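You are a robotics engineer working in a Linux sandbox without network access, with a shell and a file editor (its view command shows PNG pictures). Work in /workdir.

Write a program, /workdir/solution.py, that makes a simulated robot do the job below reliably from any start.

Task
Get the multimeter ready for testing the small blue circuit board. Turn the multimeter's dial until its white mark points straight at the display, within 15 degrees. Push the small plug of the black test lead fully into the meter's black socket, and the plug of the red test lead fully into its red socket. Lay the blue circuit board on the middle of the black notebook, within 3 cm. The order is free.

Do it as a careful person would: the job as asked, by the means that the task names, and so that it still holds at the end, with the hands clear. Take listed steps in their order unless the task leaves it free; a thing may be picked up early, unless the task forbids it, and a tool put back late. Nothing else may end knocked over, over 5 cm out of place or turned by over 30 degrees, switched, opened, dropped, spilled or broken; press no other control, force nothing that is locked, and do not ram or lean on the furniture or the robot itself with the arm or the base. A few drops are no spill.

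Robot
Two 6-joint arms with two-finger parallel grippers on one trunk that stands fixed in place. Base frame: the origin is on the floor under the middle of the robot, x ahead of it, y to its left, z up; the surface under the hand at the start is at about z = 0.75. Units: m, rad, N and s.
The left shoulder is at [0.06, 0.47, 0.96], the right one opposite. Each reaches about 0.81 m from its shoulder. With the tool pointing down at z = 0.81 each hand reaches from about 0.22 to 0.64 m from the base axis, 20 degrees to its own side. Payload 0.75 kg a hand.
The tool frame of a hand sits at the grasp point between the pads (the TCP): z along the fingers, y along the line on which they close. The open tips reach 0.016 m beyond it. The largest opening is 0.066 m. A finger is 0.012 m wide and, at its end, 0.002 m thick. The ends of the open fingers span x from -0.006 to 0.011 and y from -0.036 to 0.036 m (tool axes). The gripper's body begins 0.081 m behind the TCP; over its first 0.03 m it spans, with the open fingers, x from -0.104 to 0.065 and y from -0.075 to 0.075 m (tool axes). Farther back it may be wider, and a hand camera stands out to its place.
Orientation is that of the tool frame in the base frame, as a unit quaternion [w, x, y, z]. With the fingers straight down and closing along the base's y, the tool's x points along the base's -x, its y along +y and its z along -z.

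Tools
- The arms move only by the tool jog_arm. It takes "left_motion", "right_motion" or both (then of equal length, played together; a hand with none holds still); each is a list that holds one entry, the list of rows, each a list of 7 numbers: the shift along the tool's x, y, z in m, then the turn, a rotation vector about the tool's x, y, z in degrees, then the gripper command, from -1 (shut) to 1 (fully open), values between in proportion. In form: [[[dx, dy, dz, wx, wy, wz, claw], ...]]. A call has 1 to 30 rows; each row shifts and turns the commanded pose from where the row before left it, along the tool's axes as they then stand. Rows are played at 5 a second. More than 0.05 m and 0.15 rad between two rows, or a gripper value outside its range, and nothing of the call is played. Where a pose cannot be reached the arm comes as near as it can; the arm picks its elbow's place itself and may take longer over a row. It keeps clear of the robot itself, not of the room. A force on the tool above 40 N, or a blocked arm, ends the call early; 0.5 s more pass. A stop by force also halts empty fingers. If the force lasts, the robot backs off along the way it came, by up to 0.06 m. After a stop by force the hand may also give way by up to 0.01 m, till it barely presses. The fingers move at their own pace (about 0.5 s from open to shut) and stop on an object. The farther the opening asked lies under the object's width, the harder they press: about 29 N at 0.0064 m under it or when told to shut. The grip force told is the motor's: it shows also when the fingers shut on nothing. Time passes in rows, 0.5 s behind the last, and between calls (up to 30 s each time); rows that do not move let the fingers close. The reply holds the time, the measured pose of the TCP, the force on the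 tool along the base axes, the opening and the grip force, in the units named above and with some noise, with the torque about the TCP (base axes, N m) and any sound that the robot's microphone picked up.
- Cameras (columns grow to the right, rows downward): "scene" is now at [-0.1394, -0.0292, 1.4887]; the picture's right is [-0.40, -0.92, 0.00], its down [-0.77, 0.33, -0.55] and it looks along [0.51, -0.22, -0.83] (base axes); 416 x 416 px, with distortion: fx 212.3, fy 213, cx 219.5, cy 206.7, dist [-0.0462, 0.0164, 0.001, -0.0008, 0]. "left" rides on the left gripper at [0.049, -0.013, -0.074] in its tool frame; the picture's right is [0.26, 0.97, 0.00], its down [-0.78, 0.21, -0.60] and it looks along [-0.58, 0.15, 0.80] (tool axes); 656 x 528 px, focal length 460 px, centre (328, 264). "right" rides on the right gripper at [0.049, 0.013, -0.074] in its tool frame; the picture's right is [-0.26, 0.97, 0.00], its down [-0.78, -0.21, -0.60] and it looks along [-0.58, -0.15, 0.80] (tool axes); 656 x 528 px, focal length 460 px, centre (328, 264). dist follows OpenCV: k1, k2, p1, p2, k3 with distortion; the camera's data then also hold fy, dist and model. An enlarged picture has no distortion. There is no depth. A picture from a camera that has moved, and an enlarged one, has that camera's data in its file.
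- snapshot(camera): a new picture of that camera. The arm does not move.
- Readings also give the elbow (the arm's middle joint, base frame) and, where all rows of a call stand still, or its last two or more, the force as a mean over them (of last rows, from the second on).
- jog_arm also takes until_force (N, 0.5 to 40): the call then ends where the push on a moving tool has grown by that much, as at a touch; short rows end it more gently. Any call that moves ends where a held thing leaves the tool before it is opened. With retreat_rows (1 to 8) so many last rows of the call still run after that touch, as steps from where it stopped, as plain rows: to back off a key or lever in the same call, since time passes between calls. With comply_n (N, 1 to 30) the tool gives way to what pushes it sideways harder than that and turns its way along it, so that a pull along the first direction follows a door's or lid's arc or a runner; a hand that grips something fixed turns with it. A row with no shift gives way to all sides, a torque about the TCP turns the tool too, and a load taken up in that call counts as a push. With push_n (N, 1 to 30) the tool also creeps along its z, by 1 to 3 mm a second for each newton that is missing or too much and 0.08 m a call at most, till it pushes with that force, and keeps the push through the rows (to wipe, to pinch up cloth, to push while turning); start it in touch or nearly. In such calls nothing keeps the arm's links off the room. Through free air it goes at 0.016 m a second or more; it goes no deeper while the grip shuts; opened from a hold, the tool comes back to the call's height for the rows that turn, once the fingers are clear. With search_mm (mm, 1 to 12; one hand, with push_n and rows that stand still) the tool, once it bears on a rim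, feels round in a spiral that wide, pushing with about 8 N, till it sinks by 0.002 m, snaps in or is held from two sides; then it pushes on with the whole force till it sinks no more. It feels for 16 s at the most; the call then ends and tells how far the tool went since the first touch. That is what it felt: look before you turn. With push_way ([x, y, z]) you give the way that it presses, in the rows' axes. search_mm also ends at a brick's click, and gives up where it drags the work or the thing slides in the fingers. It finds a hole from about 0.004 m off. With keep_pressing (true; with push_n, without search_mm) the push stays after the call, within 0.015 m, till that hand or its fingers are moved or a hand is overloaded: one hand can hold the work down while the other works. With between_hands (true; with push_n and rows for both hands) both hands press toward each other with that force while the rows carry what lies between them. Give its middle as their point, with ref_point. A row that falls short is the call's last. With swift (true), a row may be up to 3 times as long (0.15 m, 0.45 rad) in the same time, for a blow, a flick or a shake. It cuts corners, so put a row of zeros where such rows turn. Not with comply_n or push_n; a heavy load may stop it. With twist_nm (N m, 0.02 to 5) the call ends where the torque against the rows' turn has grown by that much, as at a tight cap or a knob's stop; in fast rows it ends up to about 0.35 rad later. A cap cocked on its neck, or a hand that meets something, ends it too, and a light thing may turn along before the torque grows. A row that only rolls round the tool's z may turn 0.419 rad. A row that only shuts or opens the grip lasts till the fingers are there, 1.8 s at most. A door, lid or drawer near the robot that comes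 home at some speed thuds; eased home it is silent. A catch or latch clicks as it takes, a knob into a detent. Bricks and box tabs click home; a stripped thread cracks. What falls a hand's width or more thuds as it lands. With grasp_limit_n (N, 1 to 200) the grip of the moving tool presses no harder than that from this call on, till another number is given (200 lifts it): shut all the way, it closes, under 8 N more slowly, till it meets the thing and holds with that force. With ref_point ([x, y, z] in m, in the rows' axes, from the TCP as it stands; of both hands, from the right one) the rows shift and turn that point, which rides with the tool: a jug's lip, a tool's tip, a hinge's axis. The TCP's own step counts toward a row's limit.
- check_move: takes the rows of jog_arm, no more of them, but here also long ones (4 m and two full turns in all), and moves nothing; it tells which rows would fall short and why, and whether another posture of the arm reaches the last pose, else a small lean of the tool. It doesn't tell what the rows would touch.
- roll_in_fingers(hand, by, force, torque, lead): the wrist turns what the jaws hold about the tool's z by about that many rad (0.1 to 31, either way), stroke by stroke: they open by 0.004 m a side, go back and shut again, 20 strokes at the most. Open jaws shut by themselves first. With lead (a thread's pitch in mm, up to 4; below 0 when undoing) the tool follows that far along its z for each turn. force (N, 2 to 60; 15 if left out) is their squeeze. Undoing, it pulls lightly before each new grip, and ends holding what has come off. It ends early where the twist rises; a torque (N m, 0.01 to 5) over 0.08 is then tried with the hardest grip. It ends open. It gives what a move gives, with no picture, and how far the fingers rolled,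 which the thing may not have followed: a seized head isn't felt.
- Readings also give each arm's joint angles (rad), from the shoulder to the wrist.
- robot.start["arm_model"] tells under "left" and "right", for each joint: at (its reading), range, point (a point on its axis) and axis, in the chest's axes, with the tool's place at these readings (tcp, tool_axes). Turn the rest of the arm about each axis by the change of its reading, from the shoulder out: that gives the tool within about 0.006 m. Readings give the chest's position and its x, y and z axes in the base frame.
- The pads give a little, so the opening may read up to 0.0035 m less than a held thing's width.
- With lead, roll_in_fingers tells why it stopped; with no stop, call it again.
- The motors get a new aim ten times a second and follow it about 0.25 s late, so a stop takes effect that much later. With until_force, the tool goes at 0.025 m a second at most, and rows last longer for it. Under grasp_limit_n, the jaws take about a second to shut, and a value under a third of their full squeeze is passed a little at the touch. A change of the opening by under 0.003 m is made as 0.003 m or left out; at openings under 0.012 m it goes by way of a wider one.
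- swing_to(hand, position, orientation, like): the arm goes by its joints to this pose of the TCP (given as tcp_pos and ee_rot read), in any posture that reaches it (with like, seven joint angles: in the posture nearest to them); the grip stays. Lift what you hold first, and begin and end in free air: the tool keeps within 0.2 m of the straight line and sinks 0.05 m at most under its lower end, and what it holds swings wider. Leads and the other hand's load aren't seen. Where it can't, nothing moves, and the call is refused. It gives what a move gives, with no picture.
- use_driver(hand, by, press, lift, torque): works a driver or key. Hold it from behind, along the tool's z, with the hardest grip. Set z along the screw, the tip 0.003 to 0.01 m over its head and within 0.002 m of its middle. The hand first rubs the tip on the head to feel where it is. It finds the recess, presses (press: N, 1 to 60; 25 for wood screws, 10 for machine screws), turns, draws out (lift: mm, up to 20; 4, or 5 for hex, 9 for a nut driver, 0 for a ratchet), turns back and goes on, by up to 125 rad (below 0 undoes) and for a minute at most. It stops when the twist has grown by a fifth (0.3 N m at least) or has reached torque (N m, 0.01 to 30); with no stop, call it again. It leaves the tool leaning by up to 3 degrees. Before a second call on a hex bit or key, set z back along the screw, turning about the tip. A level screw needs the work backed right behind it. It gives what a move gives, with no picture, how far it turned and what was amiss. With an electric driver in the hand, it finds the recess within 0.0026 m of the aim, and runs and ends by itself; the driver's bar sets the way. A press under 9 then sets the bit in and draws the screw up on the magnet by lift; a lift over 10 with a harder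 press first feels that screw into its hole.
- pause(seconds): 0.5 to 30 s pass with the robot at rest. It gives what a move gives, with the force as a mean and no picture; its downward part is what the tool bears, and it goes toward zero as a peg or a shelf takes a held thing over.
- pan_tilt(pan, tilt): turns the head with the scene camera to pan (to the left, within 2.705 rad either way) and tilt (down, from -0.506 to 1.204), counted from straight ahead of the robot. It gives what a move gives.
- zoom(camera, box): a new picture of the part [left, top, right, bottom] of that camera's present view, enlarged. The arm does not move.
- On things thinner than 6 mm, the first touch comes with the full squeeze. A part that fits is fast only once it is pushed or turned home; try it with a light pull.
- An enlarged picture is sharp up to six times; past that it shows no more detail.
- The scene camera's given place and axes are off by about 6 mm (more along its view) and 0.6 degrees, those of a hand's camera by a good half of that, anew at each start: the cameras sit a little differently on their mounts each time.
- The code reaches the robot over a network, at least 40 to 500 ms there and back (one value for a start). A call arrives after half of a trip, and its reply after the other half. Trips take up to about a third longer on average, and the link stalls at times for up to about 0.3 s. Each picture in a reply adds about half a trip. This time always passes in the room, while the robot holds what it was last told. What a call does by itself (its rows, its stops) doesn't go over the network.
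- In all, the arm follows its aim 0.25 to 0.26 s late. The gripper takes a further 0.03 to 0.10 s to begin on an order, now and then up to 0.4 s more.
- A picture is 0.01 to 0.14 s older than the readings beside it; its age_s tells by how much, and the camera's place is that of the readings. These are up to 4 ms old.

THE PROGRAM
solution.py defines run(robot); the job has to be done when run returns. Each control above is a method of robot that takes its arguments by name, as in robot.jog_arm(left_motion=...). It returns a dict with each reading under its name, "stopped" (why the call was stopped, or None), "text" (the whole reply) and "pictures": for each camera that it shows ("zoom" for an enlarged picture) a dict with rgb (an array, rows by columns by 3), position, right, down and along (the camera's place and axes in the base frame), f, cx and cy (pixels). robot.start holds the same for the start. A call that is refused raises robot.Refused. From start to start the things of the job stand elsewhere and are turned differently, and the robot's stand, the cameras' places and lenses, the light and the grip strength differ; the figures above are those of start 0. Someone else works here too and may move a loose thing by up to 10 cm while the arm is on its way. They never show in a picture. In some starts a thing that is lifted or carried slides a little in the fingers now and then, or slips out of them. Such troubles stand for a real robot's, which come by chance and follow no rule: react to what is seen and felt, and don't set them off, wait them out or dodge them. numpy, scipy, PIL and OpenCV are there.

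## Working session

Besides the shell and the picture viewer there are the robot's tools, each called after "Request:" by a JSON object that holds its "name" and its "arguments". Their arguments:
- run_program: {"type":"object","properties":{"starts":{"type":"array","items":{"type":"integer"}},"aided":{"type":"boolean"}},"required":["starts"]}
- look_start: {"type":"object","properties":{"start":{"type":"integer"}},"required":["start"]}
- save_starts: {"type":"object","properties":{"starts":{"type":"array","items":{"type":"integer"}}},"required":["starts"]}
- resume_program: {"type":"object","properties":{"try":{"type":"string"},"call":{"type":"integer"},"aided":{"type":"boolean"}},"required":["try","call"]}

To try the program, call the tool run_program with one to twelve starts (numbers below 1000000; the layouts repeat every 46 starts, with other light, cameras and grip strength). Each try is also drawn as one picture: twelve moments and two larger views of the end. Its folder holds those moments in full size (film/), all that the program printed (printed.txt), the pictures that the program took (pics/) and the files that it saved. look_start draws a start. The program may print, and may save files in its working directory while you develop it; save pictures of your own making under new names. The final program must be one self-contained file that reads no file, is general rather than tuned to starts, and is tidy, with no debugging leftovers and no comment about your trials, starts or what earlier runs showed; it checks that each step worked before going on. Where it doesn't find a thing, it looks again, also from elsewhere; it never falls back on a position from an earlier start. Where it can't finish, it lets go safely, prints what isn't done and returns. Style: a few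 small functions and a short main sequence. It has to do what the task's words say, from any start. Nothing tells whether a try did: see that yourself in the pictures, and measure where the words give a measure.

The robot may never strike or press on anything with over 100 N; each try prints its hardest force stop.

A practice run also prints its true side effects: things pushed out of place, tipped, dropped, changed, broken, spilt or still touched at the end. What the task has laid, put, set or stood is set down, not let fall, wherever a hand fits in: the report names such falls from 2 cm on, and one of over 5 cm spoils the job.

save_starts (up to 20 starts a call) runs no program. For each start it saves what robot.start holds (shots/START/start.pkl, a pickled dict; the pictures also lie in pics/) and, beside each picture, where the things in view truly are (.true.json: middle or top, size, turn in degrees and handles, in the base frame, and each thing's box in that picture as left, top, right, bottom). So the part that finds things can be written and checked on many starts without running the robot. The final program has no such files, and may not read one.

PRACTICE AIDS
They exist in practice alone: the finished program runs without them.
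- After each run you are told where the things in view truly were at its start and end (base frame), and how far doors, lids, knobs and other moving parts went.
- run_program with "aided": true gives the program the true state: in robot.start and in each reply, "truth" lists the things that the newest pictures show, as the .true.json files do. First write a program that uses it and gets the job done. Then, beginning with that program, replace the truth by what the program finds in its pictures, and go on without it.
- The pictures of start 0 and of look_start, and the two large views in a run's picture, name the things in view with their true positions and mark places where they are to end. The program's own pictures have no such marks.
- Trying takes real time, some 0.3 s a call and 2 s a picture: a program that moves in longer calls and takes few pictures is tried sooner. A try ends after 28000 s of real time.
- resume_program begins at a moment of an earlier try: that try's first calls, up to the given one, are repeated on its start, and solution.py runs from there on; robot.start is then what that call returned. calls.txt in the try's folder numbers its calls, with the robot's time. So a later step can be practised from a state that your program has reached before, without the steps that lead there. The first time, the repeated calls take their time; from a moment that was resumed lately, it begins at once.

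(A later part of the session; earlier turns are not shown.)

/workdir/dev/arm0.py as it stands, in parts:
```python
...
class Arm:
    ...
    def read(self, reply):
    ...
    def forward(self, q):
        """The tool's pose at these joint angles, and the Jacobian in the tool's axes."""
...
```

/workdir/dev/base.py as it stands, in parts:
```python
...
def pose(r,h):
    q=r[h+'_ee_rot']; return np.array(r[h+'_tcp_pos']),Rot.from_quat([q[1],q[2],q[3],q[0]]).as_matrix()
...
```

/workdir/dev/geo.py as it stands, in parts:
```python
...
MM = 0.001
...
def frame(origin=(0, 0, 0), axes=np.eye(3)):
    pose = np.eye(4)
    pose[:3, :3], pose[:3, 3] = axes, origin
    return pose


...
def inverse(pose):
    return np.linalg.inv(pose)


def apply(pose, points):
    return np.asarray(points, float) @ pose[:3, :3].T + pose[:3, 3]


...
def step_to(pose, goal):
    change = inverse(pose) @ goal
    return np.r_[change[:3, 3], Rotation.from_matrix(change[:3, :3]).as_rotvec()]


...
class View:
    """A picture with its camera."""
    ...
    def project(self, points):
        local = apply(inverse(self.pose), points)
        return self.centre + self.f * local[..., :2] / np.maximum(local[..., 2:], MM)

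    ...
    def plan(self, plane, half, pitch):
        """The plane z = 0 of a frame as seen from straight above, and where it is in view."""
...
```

Request:
{"name": "run_program", "arguments": {"starts": [3,7,2], "aided": true}}

```text
start 3: the program crashed; ended at 7 s after 4 calls; force stops 0; side effects: none; picture: runs/005_start3/film.png
truly, at the start (base frame, m): range dial middle [0.28, -0.019, 0.78], turned to 45.0 degrees (shut 0.0, open 270.0); test lead plug middle [0.408, -0.117, 0.758], turned 94.0 degrees; multimeter middle [0.276, -0.019, 0.763], turned 95.0 degrees; salvaged circuit board middle [0.39, -0.036, 0.754], turned -16.0 degrees; notebook middle [0.56, -0.13, 0.756], turned -90.0 degrees; spare circuit board middle [0.37, -0.24, 0.754], turned -90.0 degrees; test probe middle [0.292, -0.26, 0.755], turned -89.0 degrees; glass fuse middle [0.492, -0.303, 0.757], turned -98.0 degrees; ruler middle [0.426, -0.36, 0.751], turned -90.0 degrees; blown fuse middle [0.532, -0.304, 0.757], turned -88.0 degrees; test lead middle [0.285, -0.018, 0.758]; glass fuse middle [0.572, -0.305, 0.757], turned -78.0 degrees; test probe middle [0.348, 0.19, 0.755], turned -90.0 degrees; parts tray middle [0.535, -0.37, 0.758], turned -92.0 degrees; test lead middle [0.285, 0.225, 0.753]; power resistor middle [0.53, -0.41, 0.758], turned -89.0 degrees
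truly, at the end (base frame, m): range dial middle [0.28, -0.019, 0.78], turned to 45.0 degrees (shut 0.0, open 270.0); test lead plug middle [0.408, -0.117, 0.758], turned 94.0 degrees; multimeter middle [0.276, -0.019, 0.763], turned 95.0 degrees; salvaged circuit board middle [0.39, -0.036, 0.754], turned -16.0 degrees; notebook middle [0.56, -0.13, 0.756], turned -90.0 degrees; test lead middle [0.285, -0.018, 0.758]; test probe middle [0.348, 0.19, 0.755], turned -90.0 degrees; test lead middle [0.285, 0.225, 0.753]; test probe middle [0.292, -0.26, 0.755], turned -89.0 degrees; spare circuit board middle [0.37, -0.24, 0.754], turned -90.0 degrees; case screw middle [0.502, 0.057, 0.756], turned 50.0 degrees; small battery middle [0.479, 0.138, 0.759], turned -78.0 degrees; case screw middle [0.516, 0.047, 0.756], turned -50.0 degrees; small battery middle [0.461, 0.196, 0.759], turned -87.0 degrees; screw tray middle [0.525, 0.05, 0.756], turned -94.0 degrees; steel parts dish middle [0.3, -0.48, 0.771], turned -90.0 degrees
truly, parts that move: range dial turns from 0 (shut) to 270 (open) degrees: 45 at the start, 45 to 45 on the way, 45 at the end
Traceback (most recent call last):
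  File "solution.py", line 343, in run
    a.move(g);rec((dy,tilt))
              ~~~^^^^^^^^^^^
  File "solution.py", line 337, in rec
    v=a.view();s,T=spot_meter(v,T0);T,n=F.track(v,T)
  File "solution.py", line 318, in view
    picture = self.read(self.robot.snapshot(camera=self.name))["pictures"][self.name]
              ~~~~~~~~~^^^^^^^^^^^^^^^^^^^^^^^^^^^^^^^^^^^^^^^
  File "solution.py", line 250, in read
    w, x, y, z = reply[self.name + "_ee_rot"]
                 ~~~~~^^^^^^^^^^^^^^^^^^^^^^^
KeyError: 'left_ee_rot'

start 7: the program crashed; ended at 6 s after 4 calls; force stops 0; side effects: none; picture: runs/005_start7/film.png
truly, at the start (base frame, m): range dial middle [0.364, -0.011, 0.78], turned to 45.0 degrees (shut 0.0, open 270.0); multimeter middle [0.36, -0.011, 0.763], turned 96.0 degrees; salvaged circuit board middle [0.307, -0.092, 0.754], turned -103.0 degrees; notebook middle [0.561, -0.112, 0.756], turned 84.0 degrees; test lead middle [0.297, 0.233, 0.754]; test probe middle [0.35, 0.24, 0.756], turned -90.0 degrees; small battery middle [0.479, 0.188, 0.759], turned -78.0 degrees; case screw middle [0.502, 0.107, 0.756], turned 50.0 degrees; test probe middle [0.292, -0.21, 0.755], turned -89.0 degrees; case screw middle [0.516, 0.097, 0.756], turned -50.0 degrees; spare circuit board middle [0.37, -0.19, 0.754], turned -90.0 degrees; small battery middle [0.461, 0.246, 0.759], turned -87.0 degrees; screw tray middle [0.525, 0.1, 0.756], turned -94.0 degrees; case screw middle [0.529, 0.106, 0.756], turned 5.0 degrees; small battery middle [0.524, 0.189, 0.759], turned -98.0 degrees; case screw middle [0.544, 0.094, 0.756], turned -10.0 degrees
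truly, at the end (base frame, m): range dial middle [0.364, -0.011, 0.78], turned to 45.0 degrees (shut 0.0, open 270.0); multimeter middle [0.36, -0.011, 0.763], turned 96.0 degrees; salvaged circuit board middle [0.307, -0.092, 0.754], turned -103.0 degrees; notebook middle [0.561, -0.112, 0.756], turned 84.0 degrees; case screw middle [0.502, 0.107, 0.756], turned 50.0 degrees; case screw middle [0.516, 0.097, 0.756], turned -50.0 degrees; screw tray middle [0.525, 0.1, 0.756], turned -94.0 degrees; case screw middle [0.529, 0.106, 0.756], turned 5.0 degrees; small battery middle [0.479, 0.188, 0.759], turned -78.0 degrees; test lead middle [0.297, 0.233, 0.754]; case screw middle [0.544, 0.094, 0.756], turned -10.0 degrees; test lead middle [0.18, 0.007, 0.697]; spare circuit board middle [0.37, -0.19, 0.754], turned -90.0 degrees; test probe middle [0.35, 0.24, 0.756], turned -90.0 degrees; test probe middle [0.292, -0.21, 0.755], turned -89.0 degrees; steel parts dish middle [0.3, -0.43, 0.771], turned -90.0 degrees
truly, parts that move: range dial turns from 0 (shut) to 270 (open) degrees: 45 at the start, 45 to 45 on the way, 45 at the end; computer power button slides from 0 (shut) to 2 (open) mm: -0 at the start, -0 to -0 on the way, -0 at the end
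Traceback (most recent call last):
  File "solution.py", line 343, in run
    a.move(g);rec((dy,tilt))
              ~~~^^^^^^^^^^^
  File "solution.py", line 337, in rec
    v=a.view();s,T=spot_meter(v,T0);T,n=F.track(v,T)
  File "solution.py", line 318, in view
    picture = self.read(self.robot.snapshot(camera=self.name))["pictures"][self.name]
              ~~~~~~~~~^^^^^^^^^^^^^^^^^^^^^^^^^^^^^^^^^^^^^^^
  File "solution.py", line 250, in read
    w, x, y, z = reply[self.name + "_ee_rot"]
                 ~~~~~^^^^^^^^^^^^^^^^^^^^^^^
KeyError: 'left_ee_rot'

start 2: the program crashed; ended at 7 s after 4 calls; force stops 0; side effects: none; picture: runs/005_start2/film.png
truly, at the start (base frame, m): range dial middle [0.366, -0.05, 0.78], turned to 45.0 degrees (shut 0.0, open 270.0); multimeter middle [0.37, -0.05, 0.763], turned -90.0 degrees; salvaged circuit board middle [0.346, -0.128, 0.754], turned 168.0 degrees; notebook middle [0.603, -0.176, 0.756], turned -180.0 degrees; test probe middle [0.352, 0.14, 0.755], turned -90.0 degrees; test lead middle [0.296, 0.144, 0.752]; small battery middle [0.479, 0.088, 0.759], turned -78.0 degrees; small battery middle [0.461, 0.146, 0.759], turned -87.0 degrees; test lead middle [0.279, -0.054, 0.754]; case screw middle [0.502, 0.008, 0.756], turned 50.0 degrees; small battery middle [0.495, 0.145, 0.759], turned -91.0 degrees; glass fuse middle [0.492, -0.352, 0.757], turned -98.0 degrees; small battery middle [0.524, 0.089, 0.759], turned -98.0 degrees; battery tray middle [0.51, 0.12, 0.758], turned -88.0 degrees; spare circuit board middle [0.37, -0.29, 0.754], turned -90.0 degrees; case screw middle [0.516, -0.003, 0.756], turned -50.0 degrees
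truly, at the end (base frame, m): range dial middle [0.366, -0.05, 0.78], turned to 45.0 degrees (shut 0.0, open 270.0); test lead plug middle [0.367, -0.221, 0.757], turned -66.0 degrees; multimeter middle [0.37, -0.05, 0.763], turned -90.0 degrees; salvaged circuit board middle [0.346, -0.128, 0.754], turned 168.0 degrees; notebook middle [0.603, -0.176, 0.756], turned -180.0 degrees; test lead middle [0.279, -0.054, 0.754]; case screw middle [0.502, 0.008, 0.756], turned 50.0 degrees; test probe middle [0.352, 0.14, 0.755], turned -90.0 degrees; test lead middle [0.296, 0.144, 0.752]; small battery middle [0.479, 0.088, 0.759], turned -78.0 degrees; case screw middle [0.516, -0.003, 0.756], turned -50.0 degrees; screw tray middle [0.525, 0.0, 0.756], turned -94.0 degrees; case screw middle [0.529, 0.006, 0.756], turned 5.0 degrees; small battery middle [0.461, 0.146, 0.759], turned -87.0 degrees; test probe middle [0.288, -0.31, 0.755], turned -90.0 degrees; case screw middle [0.543, -0.006, 0.756], turned -10.0 degrees
truly, parts that move: range dial turns from 0 (shut) to 270 (open) degrees: 45 at the start, 45 to 45 on the way, 45 at the end
Traceback (most recent call last):
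  File "solution.py", line 343, in run
    a.move(g);rec((dy,tilt))
              ~~~^^^^^^^^^^^
  File "solution.py", line 337, in rec
    v=a.view();s,T=spot_meter(v,T0);T,n=F.track(v,T)
  File "solution.py", line 318, in view
    picture = self.read(self.robot.snapshot(camera=self.name))["pictures"][self.name]
              ~~~~~~~~~^^^^^^^^^^^^^^^^^^^^^^^^^^^^^^^^^^^^^^^
  File "solution.py", line 250, in read
    w, x, y, z = reply[self.name + "_ee_rot"]
                 ~~~~~^^^^^^^^^^^^^^^^^^^^^^^
KeyError: 'left_ee_rot'
```

```bash
cd /workdir; sed -i 's/picture = self.read(self.robot.snapshot(camera=self.name))\["pictures"\]/picture = self.robot.snapshot(camera=self.name)["pictures"]/' dev/arm0.py; cat dev/geo.py dev/meter.py dev/arm0.py dev/e4.py > solution.py
```

```text
(no output)
```

Request:
{"name": "run_program", "arguments": {"starts": [3,7], "aided": true}}

```text
start 3: the program ran to its end; ended at 255 s after 228 calls; force stops 0; side effects: none; picture: runs/006_start3/film.png
truly, at the start (base frame, m): range dial middle [0.28, -0.019, 0.78], turned to 45.0 degrees (shut 0.0, open 270.0); test lead plug middle [0.408, -0.117, 0.758], turned 94.0 degrees; multimeter middle [0.276, -0.019, 0.763], turned 95.0 degrees; salvaged circuit board middle [0.39, -0.036, 0.754], turned -16.0 degrees; notebook middle [0.56, -0.13, 0.756], turned -90.0 degrees; spare circuit board middle [0.37, -0.24, 0.754], turned -90.0 degrees; test probe middle [0.292, -0.26, 0.755], turned -89.0 degrees; glass fuse middle [0.492, -0.303, 0.757], turned -98.0 degrees; ruler middle [0.426, -0.36, 0.751], turned -90.0 degrees; blown fuse middle [0.532, -0.304, 0.757], turned -88.0 degrees; test lead middle [0.285, -0.018, 0.758]; glass fuse middle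 [0.572, -0.305, 0.757], turned -78.0 degrees; test probe middle [0.348, 0.19, 0.755], turned -90.0 degrees; parts tray middle [0.535, -0.37, 0.758], turned -92.0 degrees; test lead middle [0.285, 0.225, 0.753]; power resistor middle [0.53, -0.41, 0.758], turned -89.0 degrees
truly, at the end (base frame, m): range dial middle [0.28, -0.019, 0.78], turned to 45.0 degrees (shut 0.0, open 270.0); test lead plug middle [0.408, -0.117, 0.758], turned 94.0 degrees; multimeter middle [0.276, -0.019, 0.763], turned 95.0 degrees; salvaged circuit board middle [0.39, -0.036, 0.754], turned -16.0 degrees; notebook middle [0.56, -0.13, 0.756], turned -90.0 degrees; test probe middle [0.292, -0.26, 0.755], turned -89.0 degrees; test lead middle [0.285, 0.225, 0.753]; spare circuit board middle [0.37, -0.24, 0.754], turned -90.0 degrees; test probe middle [0.348, 0.19, 0.755], turned -90.0 degrees; steel parts dish middle [0.3, -0.48, 0.771], turned -90.0 degrees; ruler middle [0.426, -0.36, 0.751], turned -90.0 degrees; small battery middle [0.461, 0.196, 0.759], turned -87.0 degrees; glass fuse middle [0.492, -0.303, 0.757], turned -98.0 degrees; power resistor middle [0.486, -0.408, 0.758], turned -84.0 degrees; small battery middle [0.495, 0.195, 0.759], turned -91.0 degrees; small battery middle [0.479, 0.138, 0.759], turned -78.0 degrees
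truly, parts that move: range dial turns from 0 (shut) to 270 (open) degrees: 45 at the start, 45 to 45 on the way, 45 at the end

start 7: the program ran to its end; ended at 191 s after 216 calls; force stops 0; side effects: none; picture: runs/006_start7/film.png
truly, at the start (base frame, m): range dial middle [0.364, -0.011, 0.78], turned to 45.0 degrees (shut 0.0, open 270.0); multimeter middle [0.36, -0.011, 0.763], turned 96.0 degrees; salvaged circuit board middle [0.307, -0.092, 0.754], turned -103.0 degrees; notebook middle [0.561, -0.112, 0.756], turned 84.0 degrees; test lead middle [0.297, 0.233, 0.754]; test probe middle [0.35, 0.24, 0.756], turned -90.0 degrees; small battery middle [0.479, 0.188, 0.759], turned -78.0 degrees; case screw middle [0.502, 0.107, 0.756], turned 50.0 degrees; test probe middle [0.292, -0.21, 0.755], turned -89.0 degrees; case screw middle [0.516, 0.097, 0.756], turned -50.0 degrees; spare circuit board middle [0.37, -0.19, 0.754], turned -90.0 degrees; small battery middle [0.461, 0.246, 0.759], turned -87.0 degrees; screw tray middle [0.525, 0.1, 0.756], turned -94.0 degrees; case screw middle [0.529, 0.106, 0.756], turned 5.0 degrees; small battery middle [0.524, 0.189, 0.759], turned -98.0 degrees; case screw middle [0.544, 0.094, 0.756], turned -10.0 degrees
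truly, at the end (base frame, m): range dial middle [0.364, -0.011, 0.78], turned to 45.0 degrees (shut 0.0, open 270.0); multimeter middle [0.36, -0.011, 0.763], turned 96.0 degrees; salvaged circuit board middle [0.307, -0.092, 0.754], turned -103.0 degrees; notebook middle [0.561, -0.112, 0.756], turned 84.0 degrees; test lead middle [0.297, 0.233, 0.754]; test probe middle [0.292, -0.21, 0.755], turned -89.0 degrees; test probe middle [0.35, 0.24, 0.756], turned -90.0 degrees; steel parts dish middle [0.3, -0.43, 0.771], turned -90.0 degrees; spare circuit board middle [0.37, -0.19, 0.754], turned -90.0 degrees; ruler middle [0.426, -0.31, 0.751], turned -90.0 degrees; small battery middle [0.461, 0.246, 0.759], turned -87.0 degrees; power resistor middle [0.486, -0.358, 0.758], turned -84.0 degrees; glass fuse middle [0.492, -0.253, 0.757], turned -98.0 degrees; small battery middle [0.495, 0.245, 0.759], turned -91.0 degrees; small battery middle [0.479, 0.188, 0.759], turned -78.0 degrees; battery tray middle [0.51, 0.22, 0.758], turned -88.0 degrees
truly, parts that move: range dial turns from 0 (shut) to 270 (open) degrees: 45 at the start, 45 to 45 on the way, 45 at the end; computer power button slides from 0 (shut) to 2 (open) mm: -0 at the start, -0 to -0 on the way, -0 at the end
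skip left 0 -15
skip left 45 -20
skip left 140 0
skip left -45 -20
skip right 45 -20
skip right -45 -20
```

```bash
cd /workdir; cat > a6.py <<'E'
exec(open('dev/geo.py').read()+open('dev/meter.py').read()+open('dev/arm0.py').read())
import pickle,sys
np.set_printoptions(precision=1,suppress=True,linewidth=200,sign=' ',floatmode='fixed')
class R: pass
for run in sys.argv[1:]:
  D=pickle.load(open(f'runs/{run}/log.pkl','rb'));r=R();r.start=D['start']
  for n in ('left','right'):
    a=Arm(r,n);print(run,n)
    for e in D['log']:
        if e['arm']!=n: continue
        if e['n']<7: print(e['tag'],'fail',e['n']);continue
        true=D['T0']@inverse(e['T'])@e['pose']
        J=a.forward(e['q'])[1]
        dq=np.linalg.solve(J,step_to(e['pose'],true)); off=np.linalg.solve(J,step_to(e['pose'],e['cmd']))
        if e['tag'][0]=='j' and (n=='right' or run!=sys.argv[1]): continue
        print(f"{str(e['tag']):13s}",e['n'],'q',np.round(np.degrees(e['q'])).astype(int),'dp',np.round((true-e['pose'])[:3,3]*1e3).astype(int),'dq',np.round(dq*1e3).astype(int),'off',np.round(off*1e3).astype(int),e['stop'] or '')
E
python3 a6.py 006_start3 006_start7
```

```text
006_start3 left
(0, 0)        11 q [ 65  30  78   0  72   0] dp [-5 -1 -2] dq [  9 -13  30   1 -36  58] off [  7  17 -20   0  10  -5] 
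(0, 15)       11 q [ 65  22  98   0  46   0] dp [-4 -2 -1] dq [ 10  -4  15  -1 -26  59] off [  5 -28  11  -3  -7   1] 
(0, -15)      11 q [  66   52   41    0  101    0] dp [-5 -1 -3] dq [  7 -28  60   4 -49  56] off [  0  18 -30   2  24  -6] 
(45, 20)      10 q [ 80  28  96 -23  49  73] dp [-6 -3 -2] dq [14  6 -1 -3 -9 67] off [  4 -26   6  -2   3   7] 
(45, -20)     12 q [  62   53   42   13  100   42] dp [-4 -3 -2] dq [ 9  3  2  3 -9 58] off [ -4  17 -22   8  17  -5] 
(90, 0)       12 q [ 71  44  59   0  78  95] dp [-4 -5 -2] dq [ 10  14 -17   0   2  63] off [  3 -28   3   1   2   4] 
(90, 20)      10 q [ 81  47  54 -19  84 108] dp [-5 -5 -3] dq [ 12  16 -19  -1   2  62] off [ 1  9 -4 -1  2 -1] 
(90, -20)     12 q [ 59  44  60  19  81  79] dp [-2 -5 -2] dq [  7  20 -29   1  12  67] off [ -6 -17   2  12   2  -8] 
(140, 0)      12 q [  68   48   48    0   83  142] dp [-2 -4 -3] dq [  5  21 -30   3  10  57] off [ 2  1 11  1 -9  3] 
(140, -25)    10 q [  58   31   85   24   50  119] dp [ 0 -4 -1] dq [  4  15 -22  -2  10  62] off [ -1 -34  21  10 -14  -3] 
(0, 5)        11 q [ 66  28  89   0  59   0] dp [-4 -2 -2] dq [  9  -6  21   0 -31  57] off [  3 -22   5  -2   5  -7] 
(-45, 20)     9 q [ 52  26  94  22  52 -71] dp [-2 -1 -2] dq [  7  -4  15   1 -23  55] off [ -8 -15   0   2   9  -9] 
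(-45, -20)    12 q [ 69  51  40 -13 103 -43] dp [-5  0 -2] dq [ 10 -45  90   1 -66  73] off [  2  16 -14  -4   8   3] 
(-90, 0)      11 q [ 61  44  61   0  77 -95] dp [-3  0 -2] dq [  7 -23  50  -3 -50  60] off [ -3 -24  -2   4   0  -4] 
(-90, 20)     10 q [  51   46   54   19   84 -107] dp [-3  0 -2] dq [  4 -27  54   0 -48  46] off [ -5  14 -10  10   7  -5] 
(-90, -20)    9 q [ 72  44  61 -20  79 -80] dp [-4  0 -3] dq [  7 -28  61  -5 -57  76] off [  4 -13  -6  -8   4   1] 
(-140, -10)   11 q [  67   41   62   -7   71 -137] dp [-3 -2 -1] dq [  7 -11  26  -4 -32  59] off [ -4 -31   2   4  -8  -7] 
(0, -5)       11 q [ 66  38  67   0  81   0] dp [-5 -1 -3] dq [ 11 -15  34  -2 -37  61] off [ -2 -34  13   0   0   5] 
(0, 25)       10 q [  66   19  111    0   27    0] dp [-4 -2 -1] dq [  9   0  10  -2 -23  59] off [ -2 -23  14   6 -16  -7] 
('j', 0, 3)   11 q [ 68  24  96   0  47   0] dp [-5 -2 -2] dq [ 12  -4  16  -3 -26  62] off [ 2  9 -4  4  1 -7] 
('j', 0, 2)   12 q [ 67  25  96   0  47   0] dp [-5 -2 -2] dq [ 11  -4  17  -1 -27  59] off [-5  8 -2  5 -1 -8] 
('j', 0, 1)   11 q [ 67  25  96   0  47   0] dp [-4 -2 -2] dq [ 10  -3  14  -1 -26  59] off [-5  8 -2  4  1 -2] 
('j', 0, 0)   11 q [ 66  25  96   0  47   0] dp [-4 -2 -2] dq [ 10  -4  16   0 -28  58] off [-1  7 -1 -2  0  3] 
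('j', 0, -1)  11 q [ 65  25  96   0  47   0] dp [-4 -2 -2] dq [  9  -3  14   0 -26  58] off [-3  7 -1 -2  2  3] 
('j', 0, -2)  10 q [ 65  25  96   0  47   0] dp [-4 -2 -2] dq [  8  -4  15   3 -25  54] off [-4  7 -3 -4  4  3] 
('j', 0, -1)  10 q [ 65  25  96   0  47   0] dp [-4 -2 -1] dq [ 12  -2  10  -5 -18  66] off [ 3  7 -4 -3  5  1] 
('j', 0, 0)   11 q [ 66  25  96   0  47   0] dp [-4 -2 -2] dq [ 10  -3  15  -2 -26  60] off [ 2  7 -4  2  3 -3] 
('j', 0, 1)   11 q [ 66  25  96   0  47   0] dp [-4 -2 -2] dq [  9  -4  16   1 -27  57] off [ 3  6 -1  2  1 -3] 
('j', 3, 3)   11 q [ 66  25  96   5  47   0] dp [-4 -2 -2] dq [  9  -4  17   3 -27  54] off [-4  6  0  8 -3 -1] 
('j', 3, 2)   12 q [ 66  25  96   3  47   0] dp [-4 -2 -1] dq [ 10  -4  15   1 -25  57] off [-4  6 -2 -2  0 -1] 
('j', 3, 1)   11 q [ 66  25  96   2  47   0] dp [-4 -2 -2] dq [ 10  -3  15   0 -26  58] off [-3  5  1  1 -1 -7] 
('j', 3, 0)   10 q [ 66  25  96   0  47   0] dp [-4 -2 -2] dq [ 11  -3  16  -4 -29  63] off [-2  5  0 -9  0  2] 
('j', 3, -1)  10 q [66 25 96 -2 47  0] dp [-5 -2 -1] dq [ 12  -2  10  -4 -18  65] off [-1  4  3  0 -3 -1] 
('j', 3, -2)  10 q [66 25 96 -3 47  0] dp [-4 -2 -1] dq [ 11  -2  11  -3 -19  63] off [ 0  4  1 -5  0  1] 
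('j', 3, -1)  10 q [66 25 96 -2 47  0] dp [-5 -2 -1] dq [ 12  -3  11  -4 -19  65] off [ 1  4  2  3 -1 -1] 
('j', 3, 0)   10 q [ 66  25  96   0  47   0] dp [-4 -2 -2] dq [ 12  -4  17  -4 -30  64] off [ 1  4  2  2 -2  0] 
('j', 3, 1)   11 q [ 66  25  96   2  47   0] dp [-4 -2 -2] dq [ 10  -3  16   1 -28  57] off [ 1  3  3  1 -3  4] 
('j', 4, 3)   11 q [ 66  25  96   0  52   0] dp [-4 -2 -2] dq [ 10  -4  18  -2 -28  60] off [ 0  4  1  2  6 -8] 
('j', 4, 2)   11 q [ 66  25  96   0  51   0] dp [-4 -2 -2] dq [ 10  -4  17  -1 -27  59] off [  0   4   2   3 -16  -3] 
('j', 4, 1)   11 q [ 66  25  96   0  49   0] dp [-4 -2 -2] dq [  9  -4  17   0 -28  58] off [-1  4  3  0 -6 -4] 
('j', 4, 0)   11 q [ 66  25  96   0  48   0] dp [-4 -2 -2] dq [ 10  -3  16  -1 -28  59] off [ -2   3   6   3 -17  -9] 
('j', 4, -1)  12 q [ 66  25  96   0  45   0] dp [-4 -2 -2] dq [ 10  -3  15   0 -26  58] off [-2  3  8  3 -7 -4] 
('j', 4, -2)  12 q [ 66  25  96   0  44   0] dp [-4 -2 -2] dq [  9  -3  14   2 -27  56] off [-1  4  5  1 -8 -2] 
('j', 4, -1)  12 q [ 66  25  96   0  45   0] dp [-4 -2 -2] dq [  9  -3  14   2 -25  56] off [-1  2  8  2 -4 -2] 
('j', 4, 0)   11 q [ 66  25  96   0  47   0] dp [-4 -2 -2] dq [ 10  -3  15   0 -27  59] off [-1  1 10  4 -3 -3] 
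('j', 4, 1)   11 q [ 66  25  96   0  48   0] dp [-4 -2 -2] dq [ 10  -4  16  -1 -27  59] off [-1  2  8 -1  4 -1] 
('j', 5, 3)   11 q [ 66  25  96   0  47   5] dp [-4 -2 -2] dq [  9  -4  15   0 -26  57] off [ -1   2   8   1 -11   5] 
('j', 5, 2)   11 q [ 66  25  96   0  47   4] dp [-4 -2 -2] dq [  9  -4  16   1 -27  57] off [ -1   3   5   4  -7 -15] 
('j', 5, 1)   11 q [ 66  25  96   0  47   3] dp [-4 -2 -2] dq [ 10  -3  16  -1 -28  59] off [ -2   2   7   8  -9 -18] 
('j', 5, 0)   11 q [ 66  25  96   0  47   0] dp [-4 -2 -2] dq [ 10  -4  16   0 -27  58] off [ -2   1   8  -1 -10  -5] 
('j', 5, -1)  11 q [66 25 96  0 47 -1] dp [-4 -2 -2] dq [  9  -3  16  -1 -27  58] off [ -2   1   8   5 -10  -7] 
('j', 5, -2)  11 q [66 25 96  0 47 -3] dp [-4 -2 -2] dq [ 10  -4  17  -1 -28  59] off [-1  2  6 -2 -8 -5] 
('j', 5, -1)  11 q [66 25 96  0 47 -1] dp [-4 -2 -2] dq [ 10  -3  15  -1 -27  60] off [-1  1  5  3 -2 -4] 
('j', 5, 0)   11 q [ 66  25  96   0  47   0] dp [-4 -2 -2] dq [ 10  -3  16  -1 -27  59] off [-1  1  3  0  1  4] 
('j', 5, 1)   11 q [ 66  25  96   0  47   2] dp [-4 -2 -2] dq [ 10  -2  14  -1 -26  59] off [-1  0  5 -2 -4  2] 
006_start3 right
(0, 0)        10 q [64 27 89 -1 64  1] dp [ 6  3 -5] dq [ -5  25 -26 -11   4  39] off [  0   7   0   8  -7 -10] 
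(0, 15)       9 q [ 64  15 110  -1  41   0] dp [ 6  3 -3] dq [ -5  23 -23 -15   3  45] off [  0 -33  22   7 -12  -4] 
(0, -15)      11 q [ 64  40  64   0  90   1] dp [ 6  2 -6] dq [ -6  25 -26  -9   3  36] off [ -2  10 -14   5  12 -10] 
(45, 20)      9 q [ 48  22 104  23  47 -75] dp [ 0  7 -2] dq [ 13  16 -20 -10  -4  59] off [ -6 -26  11  17  -7 -16] 
(45, -20)     10 q [ 69  44  54 -13  96 -40] dp [ 2  3 -7] dq [ -2   6   8   1 -29  46] off [ 4  3  3  1 -2  5] 
(90, 0)       12 q [ 60  36  72  -1  74 -93] dp [-5  5 -4] dq [16 11 -4 -7 -6 61] off [ -5 -38  17  11  -9 -12] 
(90, 20)      9 q [  47   41   67   19   78 -112] dp [-5  5 -1] dq [17  3 -3 -5 -4 59] off [-3  3  5  9 -1 -7] 
(90, -20)     11 q [ 72  36  72 -21  77 -76] dp [-2  3 -7] dq [  6  13  -2   0 -14  52] off [  5 -27   5   0  -1   3] 
(140, 0)      12 q [  62   40   65   -1   74 -142] dp [-8  0 -4] dq [ 17  -5  24 -11 -10  62] off [ -2   7  -7  10   1 -11] 
(140, -25)    10 q [  71   25   91  -24   50 -120] dp [-6 -1 -7] dq [ 12  -1  28 -15 -25  72] off [  3 -38  26  -4 -19   4] 
(0, 5)        10 q [64 22 99 -1 56  0] dp [ 6  3 -4] dq [ -4  25 -24 -14   3  44] off [ -2 -31  10  13   0   4] 
(-45, 20)     10 q [ 77  23 102 -24  46  73] dp [ 9 -3 -2] dq [-15   7  -2 -14   1  36] off [ 3  4  5  1 -9 11] 
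(-45, -20)    11 q [ 60  43  57  12  95  40] dp [ 6 -2 -6] dq [ -5  15  -9 -19   3  40] off [ -6  16 -21  10  16  -5] 
(-90, 0)      12 q [ 70  37  73   0  72  96] dp [ 5 -8 -4] dq [-12  -7  29  -6 -12  32] off [  2 -35  10   4  -8   0] 
(-90, 20)     11 q [ 79  39  70 -20  77 111] dp [ 6 -8 -1] dq [-12 -15  35  -8 -13  40] off [  3   8 -12   3   7   2] 
(-90, -20)    12 q [ 58  35  72  19  78  79] dp [ 3 -7 -6] dq [ -8  -1  22 -11  -7  32] off [ -3 -27   6  16  -8 -10] 
(-140, -10)   11 q [  62   33   78    8   63  135] dp [-3 -8 -6] dq [  3 -12  39 -14 -14  46] off [  4 -28  12   2  -6   3] 
(0, -5)       11 q [ 64  30  83   0  73   0] dp [ 6  2 -5] dq [ -6  26 -25 -11   3  38] off [  2 -39  22   2  -5  -8] 
(0, 25)       8 q [ 64  16 121  -2  20   2] dp [ 7  4 -2] dq [ -8  21 -25 -17   5  44] off [ -1 -33  29  27 -26 -24] 
006_start7 left
(0, 0)        13 q [ 58  37  65   0  77   0] dp [ 2 -1 -2] dq [  4  -7  20 -17 -34   2] off [ 3 13 -8  3  1 -5] 
(0, 15)       13 q [ 58  28  89   0  50   0] dp [ 1 -1 -1] dq [  6  -5  17 -18 -33  -1] off [  1 -36  23   6 -21  -6] 
(45, 20)      10 q [ 71  31  87 -22  53  70] dp [-3 -1  0] dq [ 10 -14  33 -27 -44   7] off [ 5 12 -7  3  2  8] 
(90, 0)       13 q [63 51 42 -1 87 95] dp [-1 -2 -3] dq [ 12 -15  39 -28 -45  10] off [-3  6 -1  9  1  5] 
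(90, 20)      11 q [ 72  59  32 -19  94 103] dp [-2 -3 -2] dq [ 13 -28  65 -24 -59  19] off [  3  -2  20  -3 -11   9] 
(90, -20)     14 q [ 51  54  41  20  89  83] dp [ 0 -1 -5] dq [  8 -10  30 -22 -37   8] off [ -3 -22  12   5  -8  -8] 
(140, -25)    14 q [  50   37   75   23   54  121] dp [-2  0 -4] dq [ 14  -7  22 -30 -34  11] off [  6 -34  13  -6 -10   9] 
(0, 5)        12 q [ 58  34  79   0  63   0] dp [ 1 -1 -2] dq [  5  -7  22 -18 -39   2] off [  2 -31   9   1   3 -10] 
(-45, 20)     12 q [ 45  31  85  20  55 -68] dp [ 1  0 -3] dq [  9  -5  17 -25 -35   9] off [ -4 -17  -2   6   5  -7] 
(-90, 0)      13 q [ 53  51  43   0  85 -94] dp [ 0 -4 -2] dq [ 15  -1   8 -32 -27  17] off [ 5  6  3 -5 -7 -9] 
(-90, 20)     12 q [  44   58   33   19   94 -103] dp [ 1 -4 -3] dq [ 15   0   3 -35 -26  15] off [-3  8 -2  9  2 -3] 
(-90, -20)    10 q [ 63  53  43 -20  87 -83] dp [ 0 -6 -2] dq [ 13   8  -4 -25 -20  11] off [  3 -17   9  -5  -6   1] 
(-140, -10)   14 q [  58   50   45   -7   79 -138] dp [-1 -5 -2] dq [ 20   8  -4 -40 -16  18] off [ -4 -32  -1   9  -2 -10] 
(0, -5)       13 q [ 58  46  53   0  88   0] dp [ 3 -1 -3] dq [  3  -7  22 -15 -36  -3] off [ -3 -35  11   4   4  -1] 
(0, 25)       10 q [  58   24  103    0   30    0] dp [-1 -1 -1] dq [  7  -5  18 -18 -34  -4] off [ -3 -28  17   9 -18  -9] 
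006_start7 right
(0, 0)        12 q [ 56  35  74   0  71   0] dp [-2 -9  5] dq [  2 -24  25 -22  14  -3] off [  1  16 -16   0   0  -7] 
(0, 15)       10 q [ 56  23  99   0  45   0] dp [-2 -7  2] dq [  3 -14  12 -23  21  -2] off [  1 -32  14  -3 -11   3] 
(0, -15)      13 q [  56   55   36    0  104    0] dp [-2 -8  6] dq [  2 -43  64 -20 -11  -2] off [ 1  9 -8  2  6  2] 
(45, 20)      12 q [ 43  30  91  21  52 -71] dp [ 1 -7  0] dq [ -5  -3  -2 -31  23  -3] off [ -5 -32  11  10  -6 -14] 
(90, 0)       14 q [ 53  44  53   0  82 -93] dp [ 5 -4  5] dq [ -3   7 -28 -25  34  -4] off [  4  12 -13  -6   5  -9] 
(90, 20)      13 q [  41   52   46   19   88 -107] dp [ 5 -5  1] dq [  0  21 -51 -35  44   6] off [-3  9 -7  5  4 -7] 
(90, -20)     13 q [ 64  47  52 -19  85 -81] dp [ 4 -3  7] dq [ -2   0 -20 -20  27  -8] off [  7 -18   0 -13   0   8] 
(140, 0)      14 q [  54   54   39    0   86 -142] dp [ 5  1  5] dq [  4  40 -93 -27  66   2] off [ -2  10 -12   3   8  -5] 
(140, -25)    12 q [  62   34   77  -21   55 -124] dp [ 4  2  7] dq [  5   8 -35 -21  37  -5] off [  7 -40  19 -12 -14  11] 
(0, 5)        12 q [ 57  30  85   0  61   0] dp [-2 -7  3] dq [  3 -17  17 -22  17  -6] off [ -4 -33  10   8   0  -1] 
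(-45, 20)     12 q [ 68  30  89 -21  51  69] dp [-5 -3  3] dq [ 13 -13  12 -15  20   3] off [ 4 13 -6 -1 -1  7] 
(-90, 0)      14 q [ 62  46  54   0  80  95] dp [-6  0  5] dq [ 16   1 -17 -20  33   9] off [-4  4  0  6 -4  7] 
(-90, 20)     13 q [ 70  51  47 -19  87 106] dp [-7  2  4] dq [ 18   9 -26 -15  36   8] off [  4   0  11  -7 -10   6] 
(-90, -20)    14 q [ 51  47  51  20  86  82] dp [-5 -1  5] dq [ 14   1 -22 -22  38  17] off [ -3 -26  -5   4   7  -3] 
(-140, -10)   14 q [  55   43   60    7   71  137] dp [-3  4  4] dq [ 16  16 -47 -26  48  15] off [  3 -36  13  -1  -6   2] 
(0, -5)       12 q [ 56  40  67   0  80   1] dp [-2 -7  5] dq [  2 -20  21 -20  15   0] off [  2 -35   9   1   5 -10] 
(0, 25)       8 q [ 56  22 110  -1  25   1] dp [-3 -6  0] dq [  2 -11  13 -20  16  -7] off [  0 -30  20  12 -25 -12] 
```

```bash
cd /workdir; cat > a7.py <<'E'
exec(open('dev/geo.py').read()+open('dev/meter.py').read()+open('dev/arm0.py').read())
import pickle,sys
np.set_printoptions(precision=1,suppress=True,linewidth=200,sign=' ',floatmode='fixed')
class R: pass
for run in sys.argv[1:]:
  D=pickle.load(open(f'runs/{run}/log.pkl','rb'));r=R();r.start=D['start']
  for n in ('left','right'):
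    a=Arm(r,n)
    E=[e for e in D['log'] if e['arm']==n and e['n']>=8 and e['tag'][0]!='j']
    for e in E:
        e['J']=a.forward(e['q'])[1]; e['err']=step_to(e['pose'],D['T0']@inverse(e['T'])@e['pose'])
        Rb=e['pose'][:3,:3]
        # gravity torque proxy: unit mass at 0.12 behind the tcp
        F=Rb.T@[0,0,-1]; e['tau']=e['J'].T@np.r_[F,np.cross([0,0,-0.13],F)]
    W=np.array([1,1,1,.15,.15,.15])
    for name in ('tool','q+mount','q+mount+sag','q+tool','q+tool+sag','base+tool'):
        A=[];b=[]
        for e in E:
            Rb=e['pose'][:3,:3]; cols=[]
            if 'q' in name: cols.append(e['J'])
            if 'mount' in name: cols.append(np.eye(6)[:,:3])
            if 'tool' in name: cols.append(np.eye(6))
            if 'sag' in name: cols.append((e['J']*e['tau'])[:,1:5])
            if 'base' in name: cols.append(np.kron(np.eye(2),Rb.T))
            A.append(np.hstack(cols)*W[:,None]);b.append(e['err']*W)
        A=np.vstack(A);b=np.concatenate(b);x=np.linalg.solve(A.T@A+1e-4*np.eye(A.shape[1]),A.T@b)
        res=((A@x-b).reshape(-1,6)/W).std(0)*1e3
        print(run,n,f'{name:12s}','res',res,'x',np.round(x*1e3).astype(int))
E
python3 a7.py 006_start3 006_start7
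```

```text
006_start3 left tool         res [  3.1   2.1   0.8  10.3   9.4   2.7] x [  1  -3   2  -5  -5 -52]
006_start3 left q+mount      res [ 0.8  1.0  0.5  5.5  4.9  2.8] x [  7  -3   9   0 -16  58   1  -2   1]
006_start3 left q+mount+sag  res [ 0.7  0.8  0.5  5.9  5.0  2.9] x [  7  -6  -4   0 -17  58   1  -2   1   5  47  94 -53]
006_start3 left q+tool       res [ 0.8  0.9  0.4  5.2  5.2  3.0] x [  7  -3   9   2 -16  29   1  -2   1  -6  -2 -29]
006_start3 left q+tool+sag   res [ 0.7  0.8  0.5  5.6  5.3  3.0] x [  7  -6  -4   2 -17  29   1  -2   1  -6  -1 -29   3  47  91 -59]
006_start3 left base+tool    res [ 0.8  0.9  0.6  4.8  5.7  3.6] x [  1  -2  -1  -6  -1 -63  -3  -2  -3 -11  -3 -12]
006_start3 right tool         res [ 1.1  1.2  0.4  7.0  6.9  2.7] x [-6 -4  4  6 -2 41]
006_start3 right q+mount      res [ 0.5  0.5  0.5  3.5  5.1  1.6] x [ 1 -3  5 -7  2 45 -7 -4  5]
006_start3 right q+mount+sag  res [ 0.5  0.5  0.5  3.5  4.8  1.4] x [ 1 -1 -1 -7  2 45 -7 -4  5 -4 18 63 49]
006_start3 right q+tool       res [ 0.5  0.5  0.5  3.5  5.1  1.6] x [ 1 -2  4 -6  3 22 -7 -4  4  5 -3 22]
006_start3 right q+tool+sag   res [ 0.5  0.5  0.5  3.5  4.8  1.5] x [ 1  0  1 -6  3 22 -7 -4  5  5 -3 22 -5  9 53 40]
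006_start3 right base+tool    res [ 0.5  0.5  0.4  3.0  5.1  2.2] x [-7 -4  5  4 -3 48  0 -2  0 -7 -4  7]
006_start7 left tool         res [  1.9   2.5   1.3  20.0  24.5   8.9] x [ 0  1  2  0 -5  8]
006_start7 left q+mount      res [ 0.4  0.5  0.5  4.4  3.8  2.4] x [ 11  -4  20 -25 -35   9   0   2  -1]
006_start7 left q+mount+sag  res [ 0.4  0.5  0.5  4.4  3.7  2.4] x [ 11  -7  16 -25 -35   9   0   2  -1   3  14  52 -24]
006_start7 left q+tool       res [ 0.4  0.5  0.5  4.5  3.6  2.3] x [ 11  -5  20 -26 -35   5   0   2  -1   4   0  -5]
006_start7 left q+tool+sag   res [ 0.4  0.5  0.5  4.5  3.4  2.4] x [ 11  -7  17 -26 -35   5   0   2  -1   4   1  -5   4  13  52 -22]
006_start7 left base+tool    res [ 0.7  0.9  1.1  5.7  5.8  8.8] x [  0   2  -5   7   1 -19   0  -3  -7  -2 -34 -26]
006_start7 right tool         res [  1.3   1.5   1.0  17.3  18.0   7.8] x [  6  -1  -4   4   7 -11]
006_start7 right q+mount      res [ 0.4  0.4  0.4  2.5  4.0  2.1] x [  7   5 -11 -23  21   2   6  -2  -4]
006_start7 right q+mount+sag  res [ 0.4  0.4  0.3  2.6  3.3  2.1] x [  7  10 -10 -23  22   2   6  -2  -3 -11  -4  69  13]
006_start7 right q+tool       res [ 0.4  0.4  0.4  2.5  3.9  2.1] x [  7   4 -10 -23  21   1   6  -2  -4   0   3   1]
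006_start7 right q+tool+sag   res [ 0.4  0.4  0.4  2.6  3.2  2.2] x [  7   9 -13 -23  21   1   6  -2  -3   0   3   1 -11   8  72  19]
006_start7 right base+tool    res [ 0.5  0.7  1.1  3.3  2.9  6.2] x [  6  -1  -1  -2   2  13   0  -2   3 -25 -11  23]
```

```bash
cd /workdir; cat > a8.py <<'E'
exec(open('dev/geo.py').read()+open('dev/meter.py').read()+open('dev/arm0.py').read())
import pickle,sys,glob,json
from PIL import Image
class R: pass
out=[]
for run,n,m in [('006_start3','left',[1,-2,1]),('006_start3','right',[-7,-4,5]),('006_start7','left',[0,2,-1]),('006_start7','right',[6,-2,-4])]:
    D=pickle.load(open(f'runs/{run}/log.pkl','rb'));r=R();r.start=D['start'];a=Arm(r,n)
    fs=sorted(glob.glob(f'runs/{run}/pics/*_{n}.png'))[1:16]
    im=np.max([np.array(Image.open(f).convert('RGB')) for f in fs],0)
    pic=dict(r.start['pictures'][n]);pic['rgb']=im
    v=View(pic,a.pose[:3,:3]@np.array(m)*MM)
    print(np.round(inverse(a.pose)@View(pic).pose,4)[:3].tolist())
    row=[]
    for s in (-1,1):
        # plane of the pad: x along tool x, y along tool z
        pl=a.pose@frame([0,s*0.033,0],np.array([[1,0,0],[0,0,1],[0,-1,0]]).T)
        img,_=v.plan(pl,(0.022,0.022),0.0001); img=np.ascontiguousarray(np.clip(img*1.3,0,255).astype(np.uint8))
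        for k in range(20,441,50):
            cv2.line(img,(k,0),(k,440),(0,255,0) if k==220 else (90,90,255),1);cv2.line(img,(0,k),(440,k),(0,255,0) if k==220 else (90,90,255),1)
        row.append(img)
    out.append(np.vstack(row))
Image.fromarray(np.hstack(out)).save('pics/m.png')
E
python3 a8.py
```

```text
[[0.2568, -0.775, -0.5774, 0.048], [0.9665, 0.206, 0.1533, -0.0139], [0.0002, -0.5974, 0.802, -0.0746]]
[[-0.2568, -0.7756, -0.5767, 0.0477], [0.9665, -0.2059, -0.1534, 0.0132], [0.0002, -0.5967, 0.8025, -0.0739]]
[[0.257, -0.7752, -0.5771, 0.0478], [0.9664, 0.2048, 0.1552, -0.0137], [-0.0021, -0.5976, 0.8018, -0.0747]]
[[-0.2565, -0.7764, -0.5756, 0.0478], [0.9665, -0.207, -0.1515, 0.0128], [-0.0015, -0.5952, 0.8035, -0.0738]]
```

View /workdir/pics/m.png

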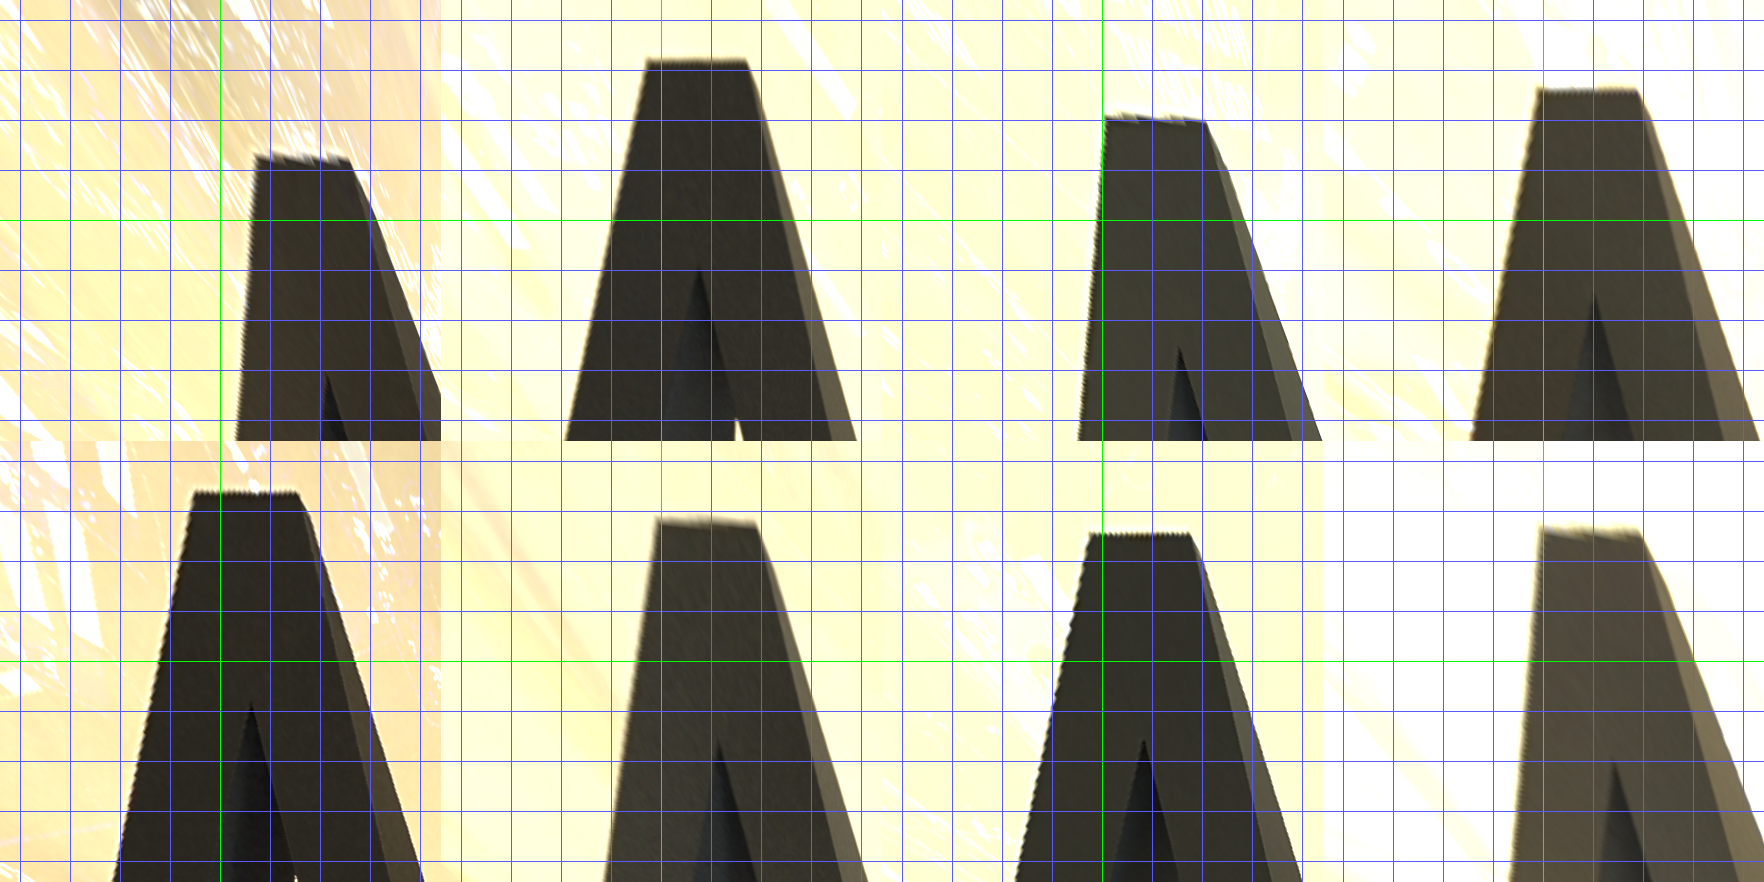

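```bash
cd /workdir; cat > a9.py <<'E'
exec(open('dev/geo.py').read()+open('dev/meter.py').read()+open('dev/arm0.py').read())
import pickle
np.set_printoptions(precision=2,suppress=True,linewidth=200)
class R: pass
# tip corners read off the pad-plane pictures: (front,back) for y=-0.033 and y=+0.033
px=[[[(256,156),(350,160)],[(195,492-441),(298,492-441)]],[[(647-441,60),(748-441,60)],[(657-441,519-441),(757-441,523-441)]],[[(1106-882,116),(1206-882,121)],[(1091-882,534-441),(1191-882,534-441)]],[[(1539-1323,90),(1639-1323,90)],[(1541-1323,529-441),(1641-1323,532-441)]]]
data=[]
for (run,n,m),p in zip([('006_start3','left',[1,-2,1]),('006_start3','right',[-7,-4,5]),('006_start7','left',[0,2,-1]),('006_start7','right',[6,-2,-4])],px):
    D=pickle.load(open(f'runs/{run}/log.pkl','rb'));r=R();r.start=D['start'];a=Arm(r,n)
    v=View(r.start['pictures'][n],a.pose[:3,:3]@np.array(m)*MM)
    P=np.array([[(u-220)*1e-4,s*0.033,(220-w)*1e-4] for s,pp in zip((-1,1),p) for u,w in pp])
    data.append((v,a.pose,v.project(apply(a.pose,P))))
def model(g): return np.array([[x,s*g[3],g[2]] for s in (-1,1) for x in g[:2]])
for v,T,uv in data:
    f=least_squares(lambda x:(v.project(apply(T,model([-0.005,0.005,0,0.033])+x))-uv).ravel(),[0,0,0.01]);print('tip middle',f.x*1e3,np.abs(f.fun).max())
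E
python3 a9.py
```

```text
tip middle [ 4.31 -1.66 13.87] 0.6421812390608466
tip middle [ 4.02  0.38 15.27] 0.3861158909992355
tip middle [ 4.44 -0.45 11.89] 0.7651229447965591
tip middle [ 4.7   0.01 13.05] 0.7073196811439004
```

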